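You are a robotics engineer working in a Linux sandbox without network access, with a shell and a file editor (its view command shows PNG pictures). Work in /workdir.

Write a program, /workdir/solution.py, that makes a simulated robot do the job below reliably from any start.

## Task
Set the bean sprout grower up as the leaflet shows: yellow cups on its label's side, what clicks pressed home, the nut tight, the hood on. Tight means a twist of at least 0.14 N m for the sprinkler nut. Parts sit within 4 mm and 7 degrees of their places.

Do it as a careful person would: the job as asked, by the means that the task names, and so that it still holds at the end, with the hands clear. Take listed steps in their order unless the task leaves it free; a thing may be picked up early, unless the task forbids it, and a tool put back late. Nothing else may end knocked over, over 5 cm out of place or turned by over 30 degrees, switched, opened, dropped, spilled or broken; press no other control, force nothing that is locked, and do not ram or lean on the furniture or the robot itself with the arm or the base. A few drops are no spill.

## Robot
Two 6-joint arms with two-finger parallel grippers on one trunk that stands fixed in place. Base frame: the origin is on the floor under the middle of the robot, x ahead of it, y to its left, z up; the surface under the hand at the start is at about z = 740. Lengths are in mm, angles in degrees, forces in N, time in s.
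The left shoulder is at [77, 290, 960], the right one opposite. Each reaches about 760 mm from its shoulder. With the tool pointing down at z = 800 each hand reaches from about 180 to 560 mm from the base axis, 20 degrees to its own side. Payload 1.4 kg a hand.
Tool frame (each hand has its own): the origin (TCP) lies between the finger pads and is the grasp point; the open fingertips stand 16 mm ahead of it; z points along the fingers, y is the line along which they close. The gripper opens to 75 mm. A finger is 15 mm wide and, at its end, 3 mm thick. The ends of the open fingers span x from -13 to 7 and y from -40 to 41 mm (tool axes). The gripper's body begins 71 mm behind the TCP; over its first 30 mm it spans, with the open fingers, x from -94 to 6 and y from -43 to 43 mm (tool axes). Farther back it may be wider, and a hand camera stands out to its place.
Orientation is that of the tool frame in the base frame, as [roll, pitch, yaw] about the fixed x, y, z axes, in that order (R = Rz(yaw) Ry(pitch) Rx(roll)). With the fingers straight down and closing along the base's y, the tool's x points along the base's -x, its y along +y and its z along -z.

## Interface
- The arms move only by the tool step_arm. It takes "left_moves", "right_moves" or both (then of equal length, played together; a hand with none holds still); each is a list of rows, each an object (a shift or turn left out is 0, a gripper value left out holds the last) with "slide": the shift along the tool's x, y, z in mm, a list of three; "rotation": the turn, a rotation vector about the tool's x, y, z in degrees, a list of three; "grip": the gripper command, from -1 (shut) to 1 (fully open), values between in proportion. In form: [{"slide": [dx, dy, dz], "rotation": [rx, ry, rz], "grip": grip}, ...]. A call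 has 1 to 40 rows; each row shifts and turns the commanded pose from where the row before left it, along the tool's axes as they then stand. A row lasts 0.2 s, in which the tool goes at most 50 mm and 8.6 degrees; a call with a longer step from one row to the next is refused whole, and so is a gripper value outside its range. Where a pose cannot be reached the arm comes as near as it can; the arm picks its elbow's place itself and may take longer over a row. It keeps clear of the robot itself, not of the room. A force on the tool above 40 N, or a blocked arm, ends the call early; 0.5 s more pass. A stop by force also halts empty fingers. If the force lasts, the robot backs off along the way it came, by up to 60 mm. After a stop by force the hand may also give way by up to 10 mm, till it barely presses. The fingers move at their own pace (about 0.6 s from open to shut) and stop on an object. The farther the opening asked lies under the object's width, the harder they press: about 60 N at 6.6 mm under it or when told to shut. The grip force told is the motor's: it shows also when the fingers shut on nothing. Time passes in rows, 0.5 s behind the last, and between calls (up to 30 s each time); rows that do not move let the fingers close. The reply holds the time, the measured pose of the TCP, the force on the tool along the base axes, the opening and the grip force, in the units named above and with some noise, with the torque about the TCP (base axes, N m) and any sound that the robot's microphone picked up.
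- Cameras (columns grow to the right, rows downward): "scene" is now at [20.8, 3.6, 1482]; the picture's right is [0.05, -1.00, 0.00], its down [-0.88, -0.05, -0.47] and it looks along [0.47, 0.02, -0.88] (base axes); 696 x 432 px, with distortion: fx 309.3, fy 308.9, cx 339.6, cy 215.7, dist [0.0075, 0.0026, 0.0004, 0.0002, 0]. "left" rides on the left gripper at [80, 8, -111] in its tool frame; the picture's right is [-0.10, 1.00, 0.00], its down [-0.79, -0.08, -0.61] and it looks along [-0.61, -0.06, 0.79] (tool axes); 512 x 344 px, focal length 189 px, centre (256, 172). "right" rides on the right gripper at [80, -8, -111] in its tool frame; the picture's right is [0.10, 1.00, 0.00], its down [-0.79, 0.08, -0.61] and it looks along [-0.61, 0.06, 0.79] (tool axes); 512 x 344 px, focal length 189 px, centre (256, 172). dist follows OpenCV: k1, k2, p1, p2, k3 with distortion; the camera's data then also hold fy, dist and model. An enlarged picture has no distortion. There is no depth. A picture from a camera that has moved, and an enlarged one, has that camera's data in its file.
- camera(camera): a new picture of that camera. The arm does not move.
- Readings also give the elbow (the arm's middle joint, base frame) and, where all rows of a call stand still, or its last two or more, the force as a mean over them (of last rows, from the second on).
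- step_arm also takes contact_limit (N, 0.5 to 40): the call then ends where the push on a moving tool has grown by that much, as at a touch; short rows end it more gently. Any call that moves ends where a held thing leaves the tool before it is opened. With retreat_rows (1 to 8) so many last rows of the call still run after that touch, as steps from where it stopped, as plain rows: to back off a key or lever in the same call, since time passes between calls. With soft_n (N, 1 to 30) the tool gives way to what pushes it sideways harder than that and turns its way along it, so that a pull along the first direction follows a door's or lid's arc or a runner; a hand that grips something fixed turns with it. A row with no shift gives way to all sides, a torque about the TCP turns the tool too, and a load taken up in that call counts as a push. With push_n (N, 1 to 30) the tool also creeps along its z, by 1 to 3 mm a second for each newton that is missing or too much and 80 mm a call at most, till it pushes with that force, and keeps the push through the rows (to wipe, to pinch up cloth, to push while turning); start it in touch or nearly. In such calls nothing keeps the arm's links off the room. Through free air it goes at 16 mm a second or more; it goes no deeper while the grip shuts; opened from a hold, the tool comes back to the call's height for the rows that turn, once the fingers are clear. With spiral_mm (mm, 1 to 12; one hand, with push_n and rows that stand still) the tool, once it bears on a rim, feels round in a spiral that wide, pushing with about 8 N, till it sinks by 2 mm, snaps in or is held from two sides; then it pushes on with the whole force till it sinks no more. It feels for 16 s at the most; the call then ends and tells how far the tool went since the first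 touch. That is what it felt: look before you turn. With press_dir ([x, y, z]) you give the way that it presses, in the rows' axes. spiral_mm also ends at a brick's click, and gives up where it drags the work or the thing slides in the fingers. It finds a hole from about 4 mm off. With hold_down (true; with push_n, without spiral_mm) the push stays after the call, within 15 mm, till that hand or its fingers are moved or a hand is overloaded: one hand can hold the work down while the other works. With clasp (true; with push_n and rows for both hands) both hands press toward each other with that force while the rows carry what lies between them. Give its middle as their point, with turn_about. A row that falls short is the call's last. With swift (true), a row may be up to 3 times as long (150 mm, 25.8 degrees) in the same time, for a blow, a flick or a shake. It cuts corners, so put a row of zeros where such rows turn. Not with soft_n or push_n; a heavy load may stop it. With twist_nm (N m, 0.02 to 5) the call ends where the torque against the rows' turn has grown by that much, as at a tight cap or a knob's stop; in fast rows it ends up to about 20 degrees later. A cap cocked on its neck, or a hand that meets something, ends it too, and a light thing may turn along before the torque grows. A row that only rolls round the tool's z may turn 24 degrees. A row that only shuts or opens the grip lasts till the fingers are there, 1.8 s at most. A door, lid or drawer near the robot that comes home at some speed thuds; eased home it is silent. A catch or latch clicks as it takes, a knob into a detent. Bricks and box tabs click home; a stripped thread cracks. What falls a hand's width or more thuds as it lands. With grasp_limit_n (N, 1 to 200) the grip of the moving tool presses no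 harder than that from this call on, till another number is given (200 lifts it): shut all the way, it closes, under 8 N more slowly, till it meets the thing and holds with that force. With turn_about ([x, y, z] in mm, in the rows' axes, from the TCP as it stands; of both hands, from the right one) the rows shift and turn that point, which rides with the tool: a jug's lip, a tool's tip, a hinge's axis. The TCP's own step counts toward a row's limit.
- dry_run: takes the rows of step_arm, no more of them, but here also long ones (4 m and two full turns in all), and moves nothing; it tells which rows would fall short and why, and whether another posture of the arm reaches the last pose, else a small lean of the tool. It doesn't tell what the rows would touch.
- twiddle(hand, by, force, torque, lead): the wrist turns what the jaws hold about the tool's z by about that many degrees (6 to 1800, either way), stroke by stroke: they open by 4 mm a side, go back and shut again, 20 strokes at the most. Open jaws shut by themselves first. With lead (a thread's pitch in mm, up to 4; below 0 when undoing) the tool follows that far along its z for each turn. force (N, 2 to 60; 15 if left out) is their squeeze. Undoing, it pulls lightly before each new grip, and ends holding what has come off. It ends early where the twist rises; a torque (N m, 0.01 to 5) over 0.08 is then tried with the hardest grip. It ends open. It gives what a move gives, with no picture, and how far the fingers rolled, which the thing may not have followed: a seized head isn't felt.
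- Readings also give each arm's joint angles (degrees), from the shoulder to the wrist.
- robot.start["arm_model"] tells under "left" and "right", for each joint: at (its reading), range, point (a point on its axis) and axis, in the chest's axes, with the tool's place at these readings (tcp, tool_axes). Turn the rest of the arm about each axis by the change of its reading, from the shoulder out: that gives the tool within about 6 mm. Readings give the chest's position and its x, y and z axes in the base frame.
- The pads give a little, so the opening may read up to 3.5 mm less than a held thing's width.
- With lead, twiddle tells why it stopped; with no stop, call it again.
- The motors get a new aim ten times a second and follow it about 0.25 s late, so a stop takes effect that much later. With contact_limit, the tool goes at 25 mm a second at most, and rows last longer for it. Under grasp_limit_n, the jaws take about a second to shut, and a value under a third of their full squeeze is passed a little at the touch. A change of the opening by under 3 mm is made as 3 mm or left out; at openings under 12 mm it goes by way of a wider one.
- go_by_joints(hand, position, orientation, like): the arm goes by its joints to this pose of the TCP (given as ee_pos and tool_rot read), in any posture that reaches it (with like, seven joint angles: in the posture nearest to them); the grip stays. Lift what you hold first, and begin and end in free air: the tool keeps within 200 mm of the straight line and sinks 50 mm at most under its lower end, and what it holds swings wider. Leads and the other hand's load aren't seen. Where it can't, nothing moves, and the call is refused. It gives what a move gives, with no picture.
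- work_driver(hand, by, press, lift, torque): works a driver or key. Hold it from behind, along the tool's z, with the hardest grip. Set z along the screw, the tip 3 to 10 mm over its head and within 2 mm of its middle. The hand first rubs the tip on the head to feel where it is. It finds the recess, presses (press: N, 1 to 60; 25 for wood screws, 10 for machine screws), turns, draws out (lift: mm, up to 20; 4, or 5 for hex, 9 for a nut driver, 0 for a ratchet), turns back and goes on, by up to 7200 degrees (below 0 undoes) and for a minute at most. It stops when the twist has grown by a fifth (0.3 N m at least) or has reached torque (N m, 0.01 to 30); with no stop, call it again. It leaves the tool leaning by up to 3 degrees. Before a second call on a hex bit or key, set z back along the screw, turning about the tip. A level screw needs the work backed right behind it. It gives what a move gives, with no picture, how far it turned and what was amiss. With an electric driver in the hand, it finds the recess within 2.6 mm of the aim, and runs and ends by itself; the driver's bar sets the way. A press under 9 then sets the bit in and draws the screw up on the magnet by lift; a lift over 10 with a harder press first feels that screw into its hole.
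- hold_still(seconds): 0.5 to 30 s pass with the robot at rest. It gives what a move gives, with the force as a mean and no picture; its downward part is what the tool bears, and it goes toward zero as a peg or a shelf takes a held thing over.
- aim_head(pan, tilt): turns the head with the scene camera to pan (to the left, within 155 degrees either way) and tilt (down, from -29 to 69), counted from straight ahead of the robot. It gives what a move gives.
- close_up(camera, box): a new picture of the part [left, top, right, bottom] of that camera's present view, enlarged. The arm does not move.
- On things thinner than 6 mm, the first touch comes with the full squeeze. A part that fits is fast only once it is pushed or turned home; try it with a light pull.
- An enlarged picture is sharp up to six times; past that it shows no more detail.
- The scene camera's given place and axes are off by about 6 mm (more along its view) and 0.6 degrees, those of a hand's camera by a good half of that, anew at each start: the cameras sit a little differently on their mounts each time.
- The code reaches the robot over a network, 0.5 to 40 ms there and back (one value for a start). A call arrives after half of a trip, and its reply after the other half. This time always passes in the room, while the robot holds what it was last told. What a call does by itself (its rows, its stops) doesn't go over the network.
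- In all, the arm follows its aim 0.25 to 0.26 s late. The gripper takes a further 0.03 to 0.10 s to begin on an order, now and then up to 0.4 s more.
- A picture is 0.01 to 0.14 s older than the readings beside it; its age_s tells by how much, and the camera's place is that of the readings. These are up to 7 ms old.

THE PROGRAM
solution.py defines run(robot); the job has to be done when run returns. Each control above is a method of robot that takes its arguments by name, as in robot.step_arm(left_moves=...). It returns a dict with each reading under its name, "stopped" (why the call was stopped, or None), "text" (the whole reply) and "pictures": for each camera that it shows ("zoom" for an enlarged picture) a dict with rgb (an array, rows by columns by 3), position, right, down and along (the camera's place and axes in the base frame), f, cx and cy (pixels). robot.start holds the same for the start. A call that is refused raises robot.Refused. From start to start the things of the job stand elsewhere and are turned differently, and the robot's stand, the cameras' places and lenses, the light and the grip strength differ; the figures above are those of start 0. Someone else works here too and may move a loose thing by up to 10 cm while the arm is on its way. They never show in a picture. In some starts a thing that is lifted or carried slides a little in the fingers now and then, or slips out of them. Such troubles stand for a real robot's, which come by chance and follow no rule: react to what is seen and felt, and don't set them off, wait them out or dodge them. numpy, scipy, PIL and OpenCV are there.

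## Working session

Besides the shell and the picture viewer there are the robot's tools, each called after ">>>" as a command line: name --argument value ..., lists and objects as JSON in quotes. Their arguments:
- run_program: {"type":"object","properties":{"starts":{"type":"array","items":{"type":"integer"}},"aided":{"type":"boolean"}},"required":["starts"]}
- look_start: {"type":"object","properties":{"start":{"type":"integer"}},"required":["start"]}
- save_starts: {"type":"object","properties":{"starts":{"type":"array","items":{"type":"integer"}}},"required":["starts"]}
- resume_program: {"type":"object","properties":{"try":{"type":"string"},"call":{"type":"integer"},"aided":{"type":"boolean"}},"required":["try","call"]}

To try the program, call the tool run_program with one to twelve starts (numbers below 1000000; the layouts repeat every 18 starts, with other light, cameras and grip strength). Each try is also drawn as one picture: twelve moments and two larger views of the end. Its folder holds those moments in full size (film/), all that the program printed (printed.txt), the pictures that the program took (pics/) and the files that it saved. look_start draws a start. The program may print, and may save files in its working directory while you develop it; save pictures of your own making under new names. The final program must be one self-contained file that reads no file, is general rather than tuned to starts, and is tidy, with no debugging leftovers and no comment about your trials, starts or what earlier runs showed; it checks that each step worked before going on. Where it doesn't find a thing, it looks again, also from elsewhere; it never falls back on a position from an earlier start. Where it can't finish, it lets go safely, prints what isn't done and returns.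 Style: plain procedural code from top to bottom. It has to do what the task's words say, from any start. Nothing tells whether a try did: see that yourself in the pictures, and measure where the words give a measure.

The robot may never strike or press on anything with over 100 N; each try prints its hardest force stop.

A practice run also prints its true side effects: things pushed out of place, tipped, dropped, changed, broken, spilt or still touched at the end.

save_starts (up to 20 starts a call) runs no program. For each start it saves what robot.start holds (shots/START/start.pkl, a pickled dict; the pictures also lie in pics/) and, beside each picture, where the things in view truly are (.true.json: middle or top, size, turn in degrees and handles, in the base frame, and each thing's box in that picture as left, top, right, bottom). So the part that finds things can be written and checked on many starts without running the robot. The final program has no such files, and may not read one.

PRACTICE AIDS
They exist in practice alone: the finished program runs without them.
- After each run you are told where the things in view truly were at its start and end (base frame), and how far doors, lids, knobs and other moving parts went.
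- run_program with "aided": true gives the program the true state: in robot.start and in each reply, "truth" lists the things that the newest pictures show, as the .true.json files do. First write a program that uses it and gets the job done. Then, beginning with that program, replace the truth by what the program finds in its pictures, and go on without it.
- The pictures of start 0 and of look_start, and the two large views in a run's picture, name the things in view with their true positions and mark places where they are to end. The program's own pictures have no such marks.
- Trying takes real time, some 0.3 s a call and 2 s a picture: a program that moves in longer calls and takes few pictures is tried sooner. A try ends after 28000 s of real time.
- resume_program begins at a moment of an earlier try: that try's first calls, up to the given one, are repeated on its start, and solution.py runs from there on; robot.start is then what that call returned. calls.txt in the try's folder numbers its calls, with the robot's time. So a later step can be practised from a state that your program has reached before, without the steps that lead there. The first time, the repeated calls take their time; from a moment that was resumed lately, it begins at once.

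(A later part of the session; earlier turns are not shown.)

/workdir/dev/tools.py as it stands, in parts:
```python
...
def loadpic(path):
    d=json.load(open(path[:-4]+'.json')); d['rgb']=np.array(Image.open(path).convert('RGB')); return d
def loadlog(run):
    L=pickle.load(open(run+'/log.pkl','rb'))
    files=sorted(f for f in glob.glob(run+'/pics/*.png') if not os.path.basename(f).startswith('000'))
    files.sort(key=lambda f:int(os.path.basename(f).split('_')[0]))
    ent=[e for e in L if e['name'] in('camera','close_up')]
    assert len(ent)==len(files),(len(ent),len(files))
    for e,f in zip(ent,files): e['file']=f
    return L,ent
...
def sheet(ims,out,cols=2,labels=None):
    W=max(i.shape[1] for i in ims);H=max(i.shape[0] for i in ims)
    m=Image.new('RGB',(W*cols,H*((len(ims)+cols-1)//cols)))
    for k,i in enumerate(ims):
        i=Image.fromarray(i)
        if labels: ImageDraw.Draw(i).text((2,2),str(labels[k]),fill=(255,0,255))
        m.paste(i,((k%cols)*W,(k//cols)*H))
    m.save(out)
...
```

```bash
cd /workdir; cat src/5_look.py src/7_job.py
```

```text
# ---------------------------------------------------------------- looking with the hand cameras

def close_up(robot, camera, lens, pose, points, margin):
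    """An enlarged picture that holds the points with margin mm around them."""
    seen = apply(inv(pose), points)
    seen[:, 2] = np.maximum(seen[:, 2], 30)
    uv, pad, size = pixels(lens, seen), margin * lens['f'] / seen[:, 2:], lens['size']
    low, high = np.clip((uv - pad).min(0), 0, size), np.clip((uv + pad).max(0), 0, size)
    half = size / 2 * max(((high - low) / size).max(), 1 / 6)
    middle = np.clip((low + high) / 2, half, size - half)
    return robot.close_up(camera=camera, box=np.r_[middle - half, middle + half].round().astype(int).tolist())['pictures']['zoom']


def hand_view(arm, points, margin):
    picture = close_up(arm['robot'], arm['hand'], arm['lens'], tool(arm) @ arm['mount'], points, margin)
    view = make_view(picture)
    arm['q'] = inverse(arm['hand'], view['pose'] @ inv(arm['told_mount']))[0]
    view['pose'] = tool(arm) @ arm['mount']
    return view


def outline(thing):
    return apply(thing['pose'], part_balls(thing['kind'])[:, :3])


def faces_of(things):
    return np.concatenate([np.zeros((0, 3, 3))] + [apply(t['pose'], SHAPES[t['kind']]['faces']) for t in things
                                                   if t['kind'] in SHAPES and t['kind'] != 'board'])


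def screens(arm, *wanted):
    """The faces that may hide the wanted things from the hand's camera."""
    if arm['held'] is not None:
        arm['held']['pose'] = tool(arm) @ inv(arm['grip'])
    others = [t for t in THINGS.values() if not any(t is w for w in wanted)
              and (t['kind'] == 'robot' or np.linalg.norm(t['pose'][:3, 3] - tool(arm)[:3, 3]) < 300)]
    return np.concatenate([apply(tool(arm), join(fingers(arm['width'], 0.8), block(50, 52, -101, -58, (-42, 0)))['faces']),
                           faces_of(others)])


def find_mount(arm):
    """Learn from the open fingers where the camera truly sits on the hand."""
    view = hand_view(arm, apply(tool(arm), [[0, -38, 16], [0, 38, 16], [0, 0, -25]]), 10)
    T, score, _ = locate(view, fingers(arm['width']), [tool(arm) @ frame([0, 0, z]) for z in (-4, 0, 4)], 9,
                         [2.5, 2.5, 3, 0.25, 0.25, 0.25])
    show('mount', view, [(fingers(arm['width']), T)], None, score, (inv(tool(arm)) @ T)[:3, 3])  #D
    if score > 0.5:
        arm['mount'] = inv(T) @ view['pose']
    return score > 0.5


def bias_rates(arm, T):
    """How a pose seen by the hand's camera changes with the arm's bias, along and about its own axes."""
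    H = np.c_[rates(arm, T[:3, 3]), np.eye(6)[:, :3]]
    return np.vstack([T[:3, :3].T @ H[:3], T[:3, :3].T @ H[3:]])


def sight(arm, view, shape, expected, doubt, blockers, least=0.35):
    """Find a shape in the hand's view near its expected pose, and learn the arm's bias from where it shows."""
    doubt = np.asarray(doubt, float)
    spread = arm['spread'] + np.diag(np.square([0.15, 0.2, 0.2, 0.3, 0.3, 0.3, 0.3, 0.3, 0.3]))
    H = bias_rates(arm, expected)
    scatter = H @ spread @ H.T + np.diag(doubt ** 2)
    size = np.sqrt(np.diag(scatter))
    draws = np.random.default_rng(0).multivariate_normal(np.zeros(6), scatter, int(np.clip(4 * size.max() ** 2, 6, 40)))
    guesses = [expected] + [expected @ frame(d[:3], rotmat(d[3:])) for d in draws]
    T, score, info = locate(view, shape, guesses, 6 + 2.5 * size[:3].max(), 1.5 * size, blockers, 2 + len(draws) // 8, 5)
    show('sight', view, [(shape, T)], blockers, score, (inv(expected) @ T)[:3, 3], rotvec((inv(expected) @ T)[:3, :3]), size)  #D
    if score < least:
        return None
    miss = inv(expected) @ T
    noise = np.linalg.inv(info + 1e-4 * np.eye(6)) + np.diag(np.square([0.5, 0.5, 0.5, 0.2, 0.2, 0.2]))
    gain = spread @ H.T @ np.linalg.inv(scatter + noise)
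    arm['bias'] = arm['bias'] - gain @ np.r_[miss[:3, 3], rotvec(miss[:3, :3])]
    arm['spread'] = spread - gain @ H @ spread
    seen, view['pose'] = inv(view['pose']) @ T, tool(arm) @ arm['mount']
    return view['pose'] @ seen


def fitted():
    return [t for t in THINGS.values() if t['fitted']]


def sight_grower(arm, around, margin=25):
    """Find the tank with all that is in it."""
    tank, group = THINGS['tank'], fitted()
    shape = join(*[moved(SHAPES[t['kind']], inv(tank['pose']) @ t['pose']) for t in group])
    for doubt in ([2, 2, 1, 0.2, 0.2, 1], [10, 10, 1, 0.2, 0.2, 5]):
        view = hand_view(arm, around, margin)
        T = sight(arm, view, shape, SCENE['tank'], doubt, screens(arm, *group))
        if T is not None:
            shift = T @ inv(tank['pose'])
            for t in group:
                t['pose'] = shift @ t['pose']
            SCENE['tank'] = frame([T[0, 3], T[1, 3], SCENE['tank'][2, 3]], turn(2, heading(T)))
            return view
    raise Trouble('the tank is not where it was')


def heading(T):
    return np.degrees(np.arctan2(T[1, 0], T[0, 0]))


def check_load(arm):
    """See how the held part sits in the fingers; where it is not as it was, seek it more widely."""
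    thing, pads = arm['held'], frame([0, 0, 9])
    shape = moved(SHAPES[thing['kind']], inv(pads) @ inv(arm['grip']))
    axis, best = arm['grip'][2, :3], (None, 0)
    for doubt, count in ((1, 5), (4, 40)):
        arm['held']['pose'] = tool(arm) @ inv(arm['grip'])
        view, blockers = hand_view(arm, outline(thing), 4 + 4 * doubt), screens(arm, thing)
        draws = np.random.default_rng(0).normal(size=(count, 3)) * doubt * [1.5, 1.5, 0.5]
        guesses = [tool(arm) @ pads @ frame([0, 0, c], turn(1, a) @ rotmat(b * axis)) for a, b, c in [(0, 0, 0), *draws]]
        F, score, info = locate(view, shape, guesses, 4 * doubt, np.array([1, 0.5, 1, 0.7, 2, 1.5]) * doubt, blockers, 2 + doubt)
        slide = inv(tool(arm) @ pads) @ F
        show('load', view, [(shape, F)], blockers, score, slide[:3, 3], rotvec(slide[:3, :3]), np.sqrt(np.diag(np.linalg.inv(info + 1e-2 * np.eye(6)))), arm['width'], DEV['reply'][arm['hand'] + '_finger_force'])  #D
        if score > best[1] + 0.03:
            best = slide, score
        if score > 0.55:
            break
    if best[1] < 0.3:
        raise Trouble('the %s is not seen in the fingers' % thing['name'])
    arm['grip'] = arm['grip'] @ pads @ inv(best[0]) @ inv(pads)
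    thing['pose'] = tool(arm) @ inv(arm['grip'])
    return view

# ---------------------------------------------------------------- choosing a grip

LEANS = np.arange(-35, 56, 5)
SPARE = 14          # how much wider than a part the fingers open


def grip_pose(kind, yaw, lean):
    """The tool's pose in the part's frame, with the lowest corner of the fingertips at the part's tip height."""
    part, lean = PARTS[kind], np.asarray(lean, float)
    c, s = np.cos(np.radians(lean)), np.sin(np.radians(lean))
    height = part['tips'] + np.max([(z - 9) * c + x * s for x, z in ((4.2, 16), (6, 11), (-7, 16), (-22, -4))], 0)
    at = np.stack([part['out'] + 0 * height, 0 * height, height], -1)
    return frame(R=turn(2, yaw)) @ tool_pose(at, 0, lean) @ frame([0, 0, -9])


def awkwardness(arm, poses, lift, width, things):
    """How ill each tool pose suits, with the way back along the fingers and a lift (inf: it cannot be done)."""
    ways = [poses, poses @ frame([0, 0, -40]), shifted(poses, lift * UP)]
    q, room = joints(arm, np.array(ways))
    room = room.min(0)
    cost = np.where(room > 2, 0.3 * np.maximum(16 - room, 0) ** 2 + (q[0, ..., 4] / 14) ** 2 + (q[0, ..., 5] / 35) ** 2, np.inf)
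    cost += np.maximum(165 - (poses @ arm['mount'])[..., 0, 3], 0)
    able = np.isfinite(cost)
    if able.any():
        gap = np.min([gaps(T[able], hand_balls(arm['hand'], width), things) for T in ways], 0)
        cost[able] += np.where(gap.min(1) > 0.3, (np.maximum(12 - gap, 0) ** 2).sum(1), np.inf)
    return cost


def choose_grip(arm, thing, seat, rise):
    """The best grip for taking a thing to its seat: its cost, the grip, and the seat turned to suit the arm."""
    part = PARTS[thing['kind']]
    yaws = np.arange(0, 360, 6 if part['facets'] == 36 else 5)
    grips = grip_pose(thing['kind'], yaws, LEANS[:, None])
    others, width = in_the_way(arm, thing), part['width'] + SPARE
    take = awkwardness(arm, thing['pose'] @ grips, part['free'] + 8, width, others + [thing])
    take[:, yaws % part['facets'] != 0] = np.inf
    put = awkwardness(arm, seat @ grips, rise, width, others + [dict(thing, pose=seat)])
    same = (yaws[:, None] - yaws) % part['repeat'] == 0
    cost = np.where(same, take[:, :, None] + put[:, None], np.inf) + (((LEANS - 22) / 5) ** 2)[:, None, None]
    lean, at_take, at_put = np.unravel_index(cost.argmin(), cost.shape)
    note('grip', arm['hand'], thing['name'], 'lean', LEANS[lean], 'yaw', yaws[at_take], yaws[at_put], 'cost %.0f %.0f %.0f' % (cost.min(), take[lean, at_take], put[lean, at_put]))  #D
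    return cost.min(), grips[lean, at_take], yaws[at_put] - yaws[at_take]


# ---------------------------------------------------------------- taking and fitting a part

def take(arm, thing, grip):
    part, shape = PARTS[thing['kind']], SHAPES[thing['kind']]
    width = min(part['width'] + SPARE, 75)
    travel(arm, thing['pose'] @ grip @ frame([0, 0, -40]), width)
    T = sight(arm, hand_view(arm, outline(thing), 22), shape, thing['pose'], [3, 3, 1.5, 1, 1, 2], screens(arm, thing))
    if T is None:
        raise Trouble('the %s is not where it was' % thing['name'])
    thing['pose'] = T
    straight(arm, T @ grip @ frame([0, 0, -6]))
    for _ in range(3):
        view = hand_view(arm, outline(thing), 6)
        T, score, _ = locate(view, shape, [thing['pose']], 5, [1.5, 1.5, 1.5, 0.5, 0.5, 0.7], screens(arm, thing), 1)
        show('near', view, [(shape, T)], screens(arm, thing), score, (inv(thing['pose']) @ T)[:3, 3], (inv(T @ grip) @ tool(arm))[:3, 3])  #D
        if score < 0.3:
            raise Trouble('the %s is not between the fingers' % thing['name'])
        thing['pose'] = T
        for _ in range(3):
            straight(arm, T @ grip, 6)
            miss = apply(inv(T @ grip) @ tool(arm), [0, 0, 9]) - [0, 0, 9]
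            note('miss', miss)  #D
            if np.abs(miss).max() < 1.6:
                break
        break
    set_fingers(arm, 0, part['squeeze'])
    note('width', arm['width'])  #D
    if not part['width'] - 8 < arm['width'] < part['width'] + 2.5:
        set_fingers(arm, width)
        raise Trouble('the fingers did not close on the %s' % thing['name'])
    seen = inv(tool(arm)) @ thing['pose']
    pads = apply(seen, grip[:3, 3] + 9 * grip[:3, 2])
    square_on = rotmat(np.degrees(np.cross(seen[:3, :3] @ grip[:3, 1] if part['facets'] > 5 else
                                           unit(np.array([0, 1, 0]) - seen[:3, 2] * seen[1, 2]), [0, 1, 0])))
    arm['held'], arm['grip'] = thing, inv(frame(pads * [1, 0, 1], square_on) @ frame(-pads) @ seen)
    straight(arm, shifted(tool(arm), (part['free'] + 8) * thing['pose'][:3, 2]), 8)
    check_load(arm)


def landing(arm, tip, height):
    """The joints and the place of a point on the tool, once the shoulder alone has lowered it to a height."""
    q = arm['q'].copy()
    for _ in range(3):
        point = apply(tool(arm, q), tip)
        q[1] += (height - point[2]) / rates(arm, point, q)[2, 1]
    return q, point


def line_up(arm, mouth, play):
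    """Trim the wrist until lowering the shoulder would bring the part's foot onto the mouth."""
    tip = inv(arm['grip'])[:3, 3]
    for _ in range(12):
        q, point = landing(arm, tip, mouth[2])
        miss = (mouth - point)[:2]
        note('line', miss, 'gap %.1f' % (apply(tool(arm), tip)[2] - mouth[2]))  #D
        if np.linalg.norm(miss) < play:
            return
        J = rates(arm, point, q)
        J = J[:2] - np.outer(J[:2, 1], J[2] / J[2, 1])
        step = np.zeros(6)
        step[[3, 4]] = np.linalg.solve(J[:, [3, 4]], miss)
        if abs(step[4]) < 0.3:
            step[4], step[[3, 5]] = 0, np.linalg.solve(J[:, [3, 5]], miss)
        nudge(arm, np.clip(step, -2, 2) * (np.abs(step) * np.linalg.norm(J, axis=0) > 0.55 * play))


def poise(arm, seat, height):
    """Bring the part to where the shoulder alone lowers it to this height over its seat."""
    over = seat @ frame([0, 0, height])
    q = joints(arm, over @ arm['grip'])[0]
    q[1] += 6.5 / rates(arm, over[:3, 3], q)[2, 1]
    straight(arm, tool(arm, q), 8)


def height_over(arm, seat):
    return (inv(seat) @ tool(arm) @ inv(arm['grip']))[2, 3]


def look_at_work(arm, base):
    """Find the base and the held part afresh."""
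    wide = sight_grower(arm, outline(base), 10)
    near = check_load(arm)
    blockers = screens(arm, base)
    T, score, info = refine([wide, near], SHAPES[base['kind']], base['pose'], [1, 1, 0.5, 0.3, 0.3, 0.5], blockers, (5, 4, 3, 3, 2, 2))
    show('base', wide, [(SHAPES[base['kind']], T)], blockers, score, (inv(base['pose']) @ T)[:3, 3], np.sqrt(np.diag(np.linalg.inv(info + 1e-2 * np.eye(6)))))  #D
    base['pose'] = T


def insert(arm, base, place):
    """Bring the held part into its place, which is given in the frame of the base."""
    thing = arm['held']
    part = PARTS[thing['kind']]
    entry, click = part['entry'], False
    travel(arm, base['pose'] @ place @ frame([0, 0, entry + 22]) @ arm['grip'])
    check_load(arm)
    sight_grower(arm, outline(THINGS['tank']))
    for attempt in range(6):
        poise(arm, base['pose'] @ place, entry)
        look_at_work(arm, base)
        seat = base['pose'] @ place
        mouth = apply(seat, [0, 0, entry])
        line_up(arm, mouth, part['play'])
        q = landing(arm, inv(arm['grip'])[:3, 3], mouth[2] - 9)[0]
        aim = q + arm['sag'] + np.eye(6)[1] * arm['band']
        send(arm, list(np.linspace(arm['q'] + arm['sag'], aim, 5)) + [aim])
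        where(arm, seat, 'lowered')  #D
        if height_over(arm, seat) > entry - 4:
            press(arm, mouth, 3)
            where(arm, seat, 'pushed')  #D
            press(arm, mouth, 0)
            where(arm, seat, 'eased')  #D
        if height_over(arm, seat) > entry - 3:
            click = feel_in(arm, 12)
            where(arm, seat, 'felt')  #D
        if height_over(arm, seat) < entry - 3:
            break
    else:
        raise Trouble('the %s does not go in' % thing['name'])
    if not click:
        straight(arm, seat @ frame([0, 0, -2]) @ arm['grip'], 6, free=False)
        where(arm, seat, 'down')  #D
        if height_over(arm, seat) > 6:
            click = feel_in(arm, 12)
            where(arm, seat, 'felt')  #D
    for force in (3, 6, 10, 15, 20, 25, 30):
        if force > part['press'] or click:
            break
        click = press(arm, apply(tool(arm), [0, 0, 9]), force)
        where(arm, seat, 'press %d' % force)  #D
    press(arm, apply(tool(arm), [0, 0, 9]), 0)
    where(arm, seat, 'eased')  #D
    return seat


def let_go(arm):
    thing = arm['held']
    thing['pose'] = tool(arm) @ inv(arm['grip'])
    arm['held'] = None
    set_fingers(arm, min(PARTS[thing['kind']]['width'] + SPARE, 75))
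    straight(arm, tool(arm) @ frame([0, 0, -40]))


def fit(thing, base, place):
    seat, rise = base['pose'] @ place, PARTS[thing['kind']]['entry'] + 22
    plans = {hand: choose_grip(arm, thing, seat, rise) for hand, arm in ARMS.items()}
    hand = min(plans, key=lambda h: plans[h][0])
    cost, grip, yaw = plans[hand]
    if not np.isfinite(cost):
        raise Trouble('no grip takes the %s to its place' % thing['name'])
    arm, place = ARMS[hand], place @ frame(R=turn(2, yaw))
    for other in ARMS.values():
        if other is not arm:
            park(other)
    take(arm, thing, grip)
    insert(arm, base, place)
    let_go(arm)
    thing['pose'] = base['pose'] @ place
    view = hand_view(arm, outline(thing), 25)
    wide = sight_grower(arm, outline(THINGS['tank']))
    view['pose'] = wide['pose']
    thing['pose'] = base['pose'] @ place
    T, score, _ = locate(view, SHAPES[thing['kind']], [thing['pose']], 8, [2, 2, 3, 1, 1, 2], screens(arm, thing))
    show('placed', view, [(SHAPES[thing['kind']], T)], screens(arm, thing), score, (inv(base['pose']) @ T)[:3, 3], rotvec((inv(thing['pose']) @ T)[:3, :3]))  #D
    thing['pose'], thing['fitted'] = T, True


def get_bearings(arm):
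    """Calibrate the arm on the tank."""
    find_mount(arm)
    middle = apply(THINGS['tank']['pose'], [0, 0, 150])
    out = middle[:2] - shoulder(arm['hand'])[:2]
    poses = tool_pose(middle - 40 * np.r_[unit(out), 0], np.degrees(np.arctan2(out[1], out[0])), np.arange(15, 55, 3))
    travel(arm, poses[np.argmax(joints(arm, poses)[1] > 8)], margin=50)
    sight_grower(arm, outline(THINGS['tank']), 40)
    sight_grower(arm, outline(THINGS['tank']), 5)
    note('bias', arm['bias'])  #D


def run(robot):
    begin_log(robot)  #D
    if not resume(robot):
        for hand in SIDE:
            ARMS[hand] = new_arm(robot, hand)
        for hand, arm in ARMS.items():
            go_by_joints(arm, inverse(hand, tool_pose([230, 480 * SIDE[hand], 1020], 0, 0))[0])
        robot.aim_head(pan=0, tilt=56)
        survey(robot)
        get_bearings(ARMS['left'])
        park(ARMS['left'])
        get_bearings(ARMS['right'])
    T = THINGS
    steps = [('cap', 'tank', [0, -48, 6.5]), ('pump', 'tank', [0, 0, 6.5]), ('deck', 'tank', [0, 0, 40]),
             ('riser', 'deck', [0, 0, -14])]
    for colour, x in (('green', 40), ('yellow', -40)):
        names = sorted((n for n in T if n.startswith(colour)), key=lambda n: -T[n]['pose'][1, 3])
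        steps += [(n, 'deck', [x, y, -7]) for n, y in zip(names, (40, -40))]
    cups = [s[0] for s in steps[4:]]
    weights = sorted((n for n in T if n.startswith('weight')), key=lambda n: -T[n]['pose'][1, 3])
    steps += [(weights[k], cup, [0, 0, 40]) for k, cup in zip((0, 3, 1, 2), cups)]
    steps += [('cross', 'riser', [0, 0, 82]), ('nut', 'riser', [0, 0, 104]), ('hood', 'tank', [0, 0, 37])]
    for name, base, at in steps[:STOP]:
        if T[name]['fitted']:
            continue
        note('=====', name)  #D
        R = turn(2, 90 * round((heading(T['tank']['pose']) - heading(T[base]['pose'])) / 90)) if base in ('deck', 'tank') else turn(2, heading(T['tank']['pose']) - heading(T[base]['pose']))
        fit(T[name], T[base], frame(R @ at, R))
        checkpoint(name)  #D
```

```bash
cd /workdir; cat dev/hooks.py dev/truthsurvey.py dev/tools.py dev/sub.py; cat /tmp/x.py
```

```text
# ================================================================ development hooks
import pickle, time
np.set_printoptions(precision=2, suppress=True, linewidth=200)
DEV = dict(n=0, calls=0, t=0, fits=[])
def note(*a):
    with open('trace.txt', 'a') as f: print('[%d %.0fs]' % (DEV['calls'], DEV['t']), *a, file=f)
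def begin_log(robot):
    for name in ('step_arm', 'go_by_joints', 'close_up', 'camera', 'aim_head', 'hold_still', 'twiddle'):
        def wrap(f):
            def g(**k):
                DEV['calls'] += 1
                r = f(**k)
                if 'truth' in r: DEV['truth'] = r['truth']
                return r
            return g
        setattr(robot, name, wrap(getattr(robot, name)))
def log_reply(arm, control, reply):
    DEV['t'] = reply['t']; DEV['reply'] = reply
    extra = [l for l in reply['text'].split('\n') if l.split(':')[0] not in reply and 'joints allow' not in l and l.strip()]
    if np.abs(arm['q'] - arm['aim']).max() > 8 and control == 'step_arm':
        note('LAG', arm['q'], arm['aim'], [l for l in reply['text'].split('\n') if not l.startswith(('left', 'right', 'chest', 'head'))], reply[arm['hand'] + '_wrist_force'])
    known = ('t', 'stopped', 'text', 'pictures', 'truth', 'chest position', 'chest axes', 'head pan, tilt')
    extra += ['%s=%s' % kv for kv in reply.items() if kv[0] not in known and not kv[0].startswith(('left', 'right'))]
    extra = [e for e in extra if not e.startswith(('stops so far', 'stopped in'))]
    if reply['stopped'] or extra: note('REPLY', control, reply['stopped'], extra)
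def where(arm, seat, tag):
    D = inv(seat) @ tool(arm) @ inv(arm['grip']); r = DEV['reply']; h = arm['hand']
    note(tag, D[:3, 3], rotvec(D[:3, :3]), 'F', r[h + '_wrist_force'], 'w', arm['width'])
def show(tag, view, items, blockers, score, *more):
    DEV['n'] += 1
    im = np.ascontiguousarray((255 * (view['rgb'] / 255.) ** 0.7).astype(np.uint8)[..., ::-1])
    for shape, T in items:
        p, _ = edge_points(view, shape, T, blockers, 250)
        for u in pixels(view, apply(inv(view['pose']) @ T, p)):
            cv2.circle(im, tuple(np.round(u * 16).astype(int).tolist()), 8, (255, 255, 0), -1, cv2.LINE_AA, 4)
    cv2.imwrite('v%03d_%s.jpg' % (DEV['n'], tag), im)
    note('v%03d' % DEV['n'], tag, '%.2f' % score, *more)
    with open('fits.pkl', 'ab') as f:
        pickle.dump(dict(n=DEV['n'], tag=tag, call=DEV['calls'], pose=view['pose'], T=items[0][1], score=score,
                         things={k: (t['kind'], t['pose'], t['fitted']) for k, t in THINGS.items()},
                         arms={h: dict(tool=tool(a), width=a['width'], q=a['q'], held=a['held'] and a['held']['name']) for h, a in ARMS.items()},
                         f=view['f'], centre=view['centre']), f)
def checkpoint(name):
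    state = dict(calls=DEV['calls'], things=THINGS, scene={k: v for k, v in SCENE.items() if k not in ('robot', 'lens')},
                 arms={h: {k: (v if k != 'lens' else {a: v[a] for a in ('f', 'size', 'centre')}) for k, v in a.items() if k != 'robot'} for h, a in ARMS.items()})
    pickle.dump(state, open('state_%04d_%s.pkl' % (DEV['calls'], name.replace(' ', '_')), 'wb'))
    note('checkpoint', name)
STATE = None
def resume(robot):
    if STATE is None: return False
    import base64
    s = pickle.loads(base64.b64decode(STATE)); THINGS.update(s['things']); SCENE.update(s['scene']); SCENE['robot'] = robot; DEV['calls'] = s['calls']
    for h, a in s['arms'].items(): ARMS[h] = dict(a, robot=robot)
    if 'robot' not in THINGS: THINGS['robot'] = dict(name='robot', kind='robot', pose=frame(), fitted=False)
    for t in THINGS.values(): t['solids'] = SOLIDS.get(t['kind'], t.get('solids'))
    return True

def add(name, kind, pose):
    THINGS[name] = dict(name=name, kind=kind, pose=pose, solids=SOLIDS[kind], fitted=kind == 'tank')
def survey(robot):
    r = robot.camera(camera='scene'); count = {}
    K = {'cup deck': 'deck', 'soybean cup': 'yellow cup', 'mung bean cup': 'green cup', 'bean weight': 'weight', 'sprinkler cross': 'cross',
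         'smoked hood': 'hood', 'drain cap': 'cap', 'water pump': 'pump', 'riser pipe': 'riser', 'sprinkler nut': 'nut'}
    for t in r['truth']:
        if t['name'] in K:
            n = K[t['name']]; kind = n.split()[-1]; count[n] = count.get(n, 0) + 1
            add(n + (' %d' % count[n] if kind in ('cup', 'weight') else ''), kind, frame(t['centre'][:2] + [t['foot_top_z'][0]], turn(2, t['yaw'] + 90)))
    p = THINGS['riser']['pose'][:3, 3]
    add('holder', 'holder', frame(p)); add('tank', 'tank', frame(p + [30, -362, 0])); add('board', 'board', frame(p + [-30, -362, 0])); add('table', 'table', frame([500, 0, 740]))
    add('robot', 'robot', frame())
    SCENE['tank'] = THINGS['tank']['pose']
import json,glob,pickle,os,sys
from PIL import Image, ImageDraw
np.set_printoptions(precision=2,suppress=True,linewidth=200)
def loadpic(path):
    d=json.load(open(path[:-4]+'.json')); d['rgb']=np.array(Image.open(path).convert('RGB')); return d
def loadlog(run):
    L=pickle.load(open(run+'/log.pkl','rb'))
    files=sorted(f for f in glob.glob(run+'/pics/*.png') if not os.path.basename(f).startswith('000'))
    files.sort(key=lambda f:int(os.path.basename(f).split('_')[0]))
    ent=[e for e in L if e['name'] in('camera','close_up')]
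    assert len(ent)==len(files),(len(ent),len(files))
    for e,f in zip(ent,files): e['file']=f
    return L,ent
def overlay(view,items,scale=2,gamma=1.0,blockers=None):
    rgb=(255*(view['rgb']/255.)**gamma).astype(np.uint8)
    im=cv2.resize(rgb,None,fx=scale,fy=scale,interpolation=cv2.INTER_CUBIC)
    for shape,T in items:
        p,_=edge_points(view,shape,T,blockers,300)
        for u in (pixels(view,apply(inv(view['pose'])@T,p))+0.5)*scale-0.5:
            cv2.circle(im,tuple(np.round(u*16).astype(int)),10,(0,255,255),-1,cv2.LINE_AA,4)
    return im
def sheet(ims,out,cols=2,labels=None):
    W=max(i.shape[1] for i in ims);H=max(i.shape[0] for i in ims)
    m=Image.new('RGB',(W*cols,H*((len(ims)+cols-1)//cols)))
    for k,i in enumerate(ims):
        i=Image.fromarray(i)
        if labels: ImageDraw.Draw(i).text((2,2),str(labels[k]),fill=(255,0,255))
        m.paste(i,((k%cols)*W,(k//cols)*H))
    m.save(out)
def ray_z(view,uv,z,T=np.eye(4)):
    C=inv(T)@view['pose']; d=C[:3,:3]@np.r_[(np.array(uv)-view['centre'])/view['f'],1]
    return C[:3,3]+d*(z-C[2,3])/d[2]
def fit_dims(build,par,free,views,Ts,doubt,rounds=(6,5,4,3,3,2,2),blockers=None):
    par=dict(par)
    for span in rounds:
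        S=build(**par);rows=[];off=[];wt=[]
        dS=[build(**{**par,k:par[k]+0.01}) for k in free]
        for i,v in enumerate(views):
            p,d=edge_points(v,S,Ts[i],blockers[i] if blockers else None,700);ix,sh=v['dbg']
            C=inv(v['pose'])@Ts[i];seen=apply(C,p);uv,n=edge_normals(v,seen,d@C[:3,:3].T)
            o,w=find_edges(v,uv,n,span)
            pull=v['f']/seen[:,2:]*np.c_[n,-(n*seen[:,:2]).sum(1)/seen[:,2]]@C[:3,:3]
            J=np.zeros((len(p),len(free)+6*len(views)))
            for k,s in enumerate(dS):
                e=s['edges'][ix];J[:,k]=((e[:,0]+sh[:,None]*(e[:,1]-e[:,0])-p)/0.01*pull).sum(1)
            J[:,len(free)+6*i:len(free)+6*i+6]=np.c_[pull,np.radians(np.cross(p,pull))]
            rows.append(J);off.append(o);wt.append(w)
        J=np.concatenate(rows);o=np.concatenate(off);w0=np.concatenate(wt)
        P=np.diag(1/np.r_[np.full(len(free),1.5),np.tile(doubt,len(views))]**2);x=np.zeros(J.shape[1])
        for width in (.7*span,.4*span,.3*span):
            w=0.3*w0/(1+((o-J@x)/width)**2)**2;H=J.T@(w[:,None]*J)+P;x=np.linalg.solve(H,J.T@(w*o))
        for k,n in enumerate(free): par[n]+=x[k]
        for i in range(len(views)):
            s=x[len(free)+6*i:][:6];Ts[i]=Ts[i]@frame(s[:3],rotmat(s[3:]))
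    sd=np.sqrt(np.diag(np.linalg.inv(H)))
    print(' '.join('%s=%.2f(%.2f)'%(n,par[n],sd[k]) for k,n in enumerate(free)),'score %.2f'%np.mean(w0*np.exp(-((o-J@x)/1.2)**2)))
    return par,Ts
CAM={h:frame([80,8*s,-111],Rotation.from_matrix([[-.0975*s,-.787,-.6092],[.9952,-.077*s,-.0597*s],[0,-.6122,.7907]]).as_matrix()) for h,s in SIDE.items()}
def fit_shared(build,par,free,views,group,Ts,doubt,rounds=(6,5,4,3,3,2,2),blockers=None,extra=None,sd0=1.5,priors=None,count=500):
    """views[i] sees the shape build(**par,**extra[i]) at Ts[group[i]]"""
    par=dict(par);G=len(Ts);priors=priors or [T.copy() for T in Ts]
    for span in rounds:
        cache={};H=np.zeros((len(free)+6*G,)*2);data=[]
        for i,v in enumerate(views):
            ex=extra[i] if extra else {};key=str(ex);g=group[i]
            if key not in cache: cache[key]=build(**par,**ex),[build(**{**par,k:par[k]+0.002},**ex) for k in free]
            S,dS=cache[key]
            p,d=edge_points(v,S,Ts[g],blockers[i] if blockers else None,count);ix,sh=v['dbg']
            if len(p)<5: continue
            C=inv(v['pose'])@Ts[g];seen=apply(C,p);uv,n=edge_normals(v,seen,d@C[:3,:3].T)
            o,w=find_edges(v,uv,n,span)
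            pull=v['f']/seen[:,2:]*np.c_[n,-(n*seen[:,:2]).sum(1)/seen[:,2]]@C[:3,:3]
            J=np.zeros((len(p),len(free)+6))
            for k,s in enumerate(dS):
                if len(s['edges'])!=len(S['edges']): continue
                e=s['edges'][ix];J[:,k]=((e[:,0]+sh[:,None]*(e[:,1]-e[:,0])-p)/0.002*pull).sum(1)
            J[:,len(free):]=np.c_[pull,np.radians(np.cross(p,pull))]
            data.append((np.r_[np.arange(len(free)),len(free)+6*g+np.arange(6)],J,o,w))
        P=np.diag(1/np.r_[np.full(len(free),sd0),np.tile(doubt,G)]**2);x=np.zeros(len(P))
        back=np.r_[np.zeros(len(free)),np.concatenate([np.r_[(inv(T)@Q)[:3,3],rotvec((inv(T)@Q)[:3,:3])] for T,Q in zip(Ts,priors)])]
        for width in (.7*span,.4*span,.3*span):
            H=P.copy();b=P@back
            for ix,J,o,w0 in data:
                w=0.3*w0/(1+((o-J@x[ix])/width)**2)**2;H[np.ix_(ix,ix)]+=J.T@(w[:,None]*J);b[ix]+=J.T@(w*o)
            x=np.linalg.solve(H,b)
        for k,n in enumerate(free): par[n]+=x[k]
        for g in range(G):
            s=x[len(free)+6*g:][:6];Ts[g]=Ts[g]@frame(s[:3],rotmat(s[3:]))
    sd=np.sqrt(np.diag(np.linalg.inv(H)))
    sc=[np.mean(w0*np.exp(-((o-J@x[ix])/1.2)**2)) for ix,J,o,w0 in data]
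    print(' '.join('%s=%.2f(%.2f)'%(n,par[n],sd[k]) for k,n in enumerate(free)),'score %.2f min %.2f'%(np.mean(sc),min(sc)))
    return par,Ts
def loadfits(run):
    """fits of a run, each with its view"""
    F=[];f=open(run+'/fits.pkl','rb')
    while True:
        try: F.append(pickle.load(f))
        except EOFError: break
    calls=[int(l.split()[0]) for l in open(run+'/calls.txt') if l.split() and l.split()[-1]=='close_up']
    files=sorted(glob.glob(run+'/pics/*_zoom.png'),key=lambda f:int(os.path.basename(f).split('_')[0]))
    m=dict(zip(calls[::-1],files[::-1]))
    for e in F:
        c=max(k for k in m if k<=e['call']); e['file']=m[c]
    return {e['n']:e for e in F}
def fitview(e):
    return make_view(loadpic(e['file']),e['pose'])
def sub(path,a,b,n=1):
    s=open(path).read(); assert a in s,(path,a); open(path,'w').write(s.replace(a,b) if n==0 else s.replace(a,b,n))
def swap(path,name,new):
    """replace a top-level def"""
    import re
    s=open(path).read(); m=re.search(r'^def %s\(.*?(?=^\S|\Z)'%name,s,re.S|re.M)
    m=re.search(r'^def %s\([^\n]*\n(?:(?:[ \t][^\n]*)?\n)*'%name,s,re.M); assert m,name
    open(path,'w').write(s[:m.start()]+(new.strip('\n')+'\n\n\n' if new.strip() else '')+s[m.end():])
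def about(c,a): return frame(c)@frame(R=turn(2,a))@frame(-np.asarray(c))
def run(robot):
    begin_log(robot); resume(robot)
    T=THINGS; nut,base,cross=T['nut'],T['riser'],T['cross']; arm=ARMS['right']
    mid=heading(tool(arm))+180-72
    arm['sag']=np.array([0.15,-0.3,-0.1,-0.1,0,0]); arm['band']=np.array([0.2, 1.3, 0.62, 0.75, 0.55, 0.6])
    arm['q']=inverse('right',told_pose(robot.start,'right'))[0]; go_by_joints(arm,arm['q']+arm['sag'])
    c=nut['pose'][:3,3]
    def say(tag):
        r=DEV['reply']
        note(tag,'yaw %.1f'%heading(tool(arm)),'z %.1f'%tool(arm)[2,3],'M',r['right_moment'],'F',r['right_wrist_force'],'lag',arm['aim']-arm['q'],'w',arm['width'])
    def truth():
        robot.camera(camera='right')
        d={t['name'][-5:]:t['yaw'] for t in DEV.get('truth',[]) if any(k in t['name'] for k in ('nut','cross','tank','riser'))}
        note(d,'rel',(d['r nut']-d[' pipe']+180)%360-180)
    for s,(rate,push,squeeze) in enumerate([(2,0,50),(2,0,50),(2,0,50),(4,0,50),(4,0,50),(7,0,60),(7,0,60),(7,0,60),(7,0,60)]):
        set_fingers(arm,42)
        H=shifted(tool(arm),[0,0,2]); back=(mid+54-heading(H)-180+90)%360-90
        glide(arm,joints(arm,np.array([about(c,x)@H for x in np.linspace(0,back,int(abs(back)/7)+2)[1:]]))[0]); say('back')
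        view=hand_view(arm,np.r_[outline(nut),outline(cross)],5)
        N,sc,_=locate(view,SHAPES['nut'],[nut['pose']@frame(R=turn(2,a)) for a in (0,9,18,27)],5,[1.5,1.5,1.5,.5,.5,6],screens(arm,nut))
        nut['pose']=N
        want=mid+54; yaw=heading(N)+36*round((want-heading(N))/36)
        G=frame(N[:3,3]+[0,0,1],turn(2,yaw))@grip_pose('nut',0,20)
        straight(arm,G,6); 
        set_fingers(arm,0,squeeze); say('shut'); truth()
        total=100
        path=joints(arm,np.array([about(N[:3,3],-y)@G for y in np.arange(rate,total+1,rate)]))[0]
        way=np.sign(np.gradient(path,axis=0))
        wind=np.array([np.degrees(np.degrees(rates(arm,N[:3,3],q)[2])*-push/1000/STIFFNESS) for q in path])
        aims=path+arm['sag']+way*arm['band']+wind
        if rate<10: send(arm,list(aims),pressing=True)
        else:
            rows=[];pose=forward('right',arm['aim'])
            for P in forward('right',aims):
                st=inv(pose)@P;pose=P;rows.append(dict(slide=st[:3,3].tolist(),rotation=rotvec(st[:3,:3]).tolist()))
            arm['aim']=aims[-1]; order(arm,'step_arm',right_moves=rows,swift=True)
        say('rate %d push %d'%(rate,push)); truth()
        order(arm,'hold_still',seconds=3); say('later'); truth()
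        press(arm,c,0)
```

View /workdir/start0/pics/000_scene.png

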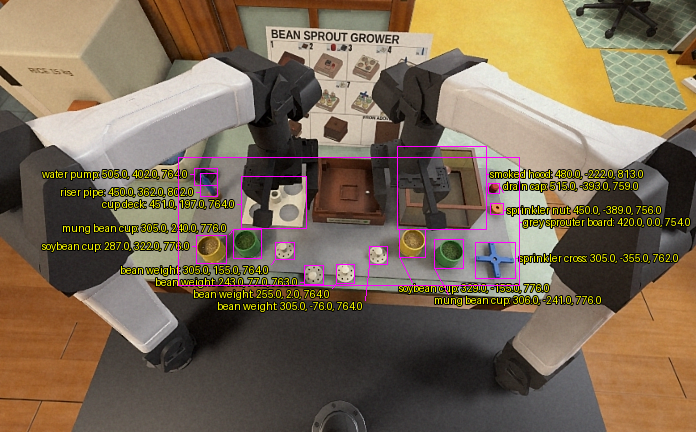

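```bash
cd /workdir; ls runs/024_start1 | head -30; cat runs/024_start1/printed.txt | tail -20; grep -n 'REPLY' runs/024_start1/trace.txt | cut -c1-400
```

```text
calls.txt
film
film.png
pics
printed.txt
solution.py
trace.txt
57:[647 1164s] REPLY step_arm stopped in row 10 (right hand): the held thing left the tool; the commanded pose is now the measured one ['heard=pop']
62:[653 1170s] REPLY step_arm None ['heard=snap']
```

```bash
cd /workdir; cat dev/env.py; ls runs; ls runs/007_start0 runs/007_start0/pics | head -60; sed -n 1,60p runs/007_start0/solution.py | tail -5; grep -n "def run" -A40 runs/007_start0/solution.py | head -70
```

```text
import sys
for f in ('src/1_kin.py','src/2_vis.py','src/3_parts.py','dev/tools.py'):
    s=open('/workdir/'+f).read()
    if f.endswith('2_vis.py'): s=s.replace("    return points[keep], unit(step[keep])","    view['dbg']=index[keep],share[keep]\n    return points[keep], unit(step[keep])")
    exec(s)
002_start1
003_start0
004_start0
005_start0
006_start0
006_start15
006_start3
007_start0
007_start14
007_start15
007_start16
007_start17
007_start2
007_start3
007_start4
007_start6
007_start7
007_start9
008_start0
008_start3
009_start1
010_start1
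011_start1
012_start1
013_start1
014_start1
015_start1
016_start1
017_start1
017_start4
018_start1
019_start1
020_start1
021_start1
022_start1
023_start1
024_start1
runs/007_start0:
calls.txt
film
film.png
log.pkl
pics
printed.txt
solution.py

runs/007_start0/pics:
000_left.json
000_left.png
000_right.json
000_right.png
000_scene.json
000_scene.png
004_scene.json
004_scene.png
005_zoom.json
005_zoom.png
006_zoom.json
006_zoom.png
007_zoom.json
007_zoom.png
008_zoom.json
008_zoom.png
009_zoom.json
009_zoom.png
010_zoom.json
010_zoom.png
011_zoom.json
011_zoom.png
012_zoom.json
012_zoom.png
013_zoom.json
013_zoom.png
014_zoom.json
014_zoom.png
015_zoom.json
015_zoom.png
016_zoom.json
016_zoom.png
017_zoom.json
017_zoom.png
018_zoom.json
018_zoom.png
019_zoom.json
019_zoom.png
020_zoom.json
020_zoom.png
021_zoom.json
021_zoom.png
022_zoom.json
022_zoom.png
023_zoom.json
023_zoom.png
027_zoom.json
027_zoom.png
028_zoom.json
028_zoom.png


def tool_pose(p, yaw, lean):
    """Fingers down and closing level; lean > 0 tips them away from the hand's camera."""
    return frame(p, turn(2, yaw) @ turn(1, 180 - np.asarray(lean, float)))
189:def run(robot):
190-    begin(robot)
191-    for h in SIDE: park(robot,h)
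192-    call(robot,'aim_head',pan=0,tilt=56)
193-    r=call(robot,'camera','scene',camera='scene');sp=r['pictures']['scene']
194-    th={}
195-    for t in r['truth']: th.setdefault(t['name'],[]).append(np.array(t['centre']))
196-    tank=th['riser pipe'][0]+[30,-362,-28]
197-    for y in (290,-290): zoom(robot,'scene',sp,[420,y,750],960,'tile')
198-    for n,Ps in th.items():
199-        for P in Ps:
200-            if 'board' in n or 'tank' in n or 'shorts' in n: continue
201-            zoom(robot,'scene',sp,P,330 if 'hood' in n else 100,n);LOG[-1]['P']=P
202-    zoom(robot,'scene',sp,tank,330,'stank');LOG[-1]['P']=tank
203-    for h in SIDE:
204-        call(robot,'close_up','fing',camera=h,box=[170,125,342,240])
205-        for k,(back,z,dyaw) in enumerate(((20,890,0),(0,830,10*SIDE[h]))):
206-            P=tank+[-back,0,0]
207-            for lean in range(15,50,3):
208-                T=tool_pose([P[0],P[1],z],azimuth(h,P)+dyaw,lean)
209-                if min(inverse(h,T)[1],inverse(h,shifted(T,[-10,0,900-z]))[1])>10: break
210-            if k==0: jump(robot,h,shifted(T,[-60,0,80]));T0=T
211-            if k==1 and lean>36: continue
212-            line(robot,h,T,'fine',rest=6)
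213-            hzoom(robot,h,tank+[0,0,-5],300,'tank');hzoom(robot,h,tank+[0,-20,-15],130,'tank2');hzoom(robot,h,tank+[70,-70*SIDE[h],10],110,'tank3')
214-        line(robot,h,T0,'up');line(robot,h,shifted(T0,[-60,0,80]),'up')
215-        park(robot,h)
216-    save()
```

```bash
cd /workdir; cat > dev/h1.py <<'E'
exec(open('/workdir/dev/env.py').read())
ims=[];lab=[]
for s in (0,6,4,16):
    L,ent=loadlog('runs/007_start%d'%s)
    for e in ent:
        if 'hood' in str(e.get('tag')):
            p=loadpic(e['file']); ims.append(p['rgb']); lab.append('%d %s'%(s,e['P']))
print(ent[0].keys(), [e.get('tag') for e in ent])
sheet(ims,'/tmp/a.png',2,lab)
for r in ('005_start0','006_start0','006_start3','006_start15'):
    L,ent=loadlog('runs/'+r); print(r,[(e['tag'],os.path.basename(e['file'])) for e in ent if 'hood' in str(e.get('tag'))])
E
python3 dev/h1.py
```

```text
dict_keys(['n', 'name', 'tag', 'args', 'r', 'arm', 'file']) ['scene', 'tile', 'tile', 'cup deck', 'soybean cup', 'soybean cup', 'bean weight', 'bean weight', 'bean weight', 'bean weight', 'mung bean cup', 'mung bean cup', 'sprinkler cross', 'smoked hood', 'drain cap', 'water pump', 'riser pipe', 'sprinkler nut', 'stank', 'fing', 'tank', 'tank2', 'tank3', 'tank', 'tank2', 'tank3', 'fing', 'tank', 'tank2', 'tank3', 'tank', 'tank2', 'tank3']
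005_start0 [('smoked hood', '185_right.png'), ('smoked hood', '186_zoom.png'), ('smoked hood', '193_right.png'), ('smoked hood', '194_zoom.png')]
006_start0 [('smoked hood', '151_zoom.png'), ('smoked hood', '156_zoom.png')]
006_start3 [('smoked hood', '109_zoom.png'), ('smoked hood', '114_zoom.png')]
006_start15 [('smoked hood', '098_zoom.png'), ('smoked hood', '102_zoom.png')]
```

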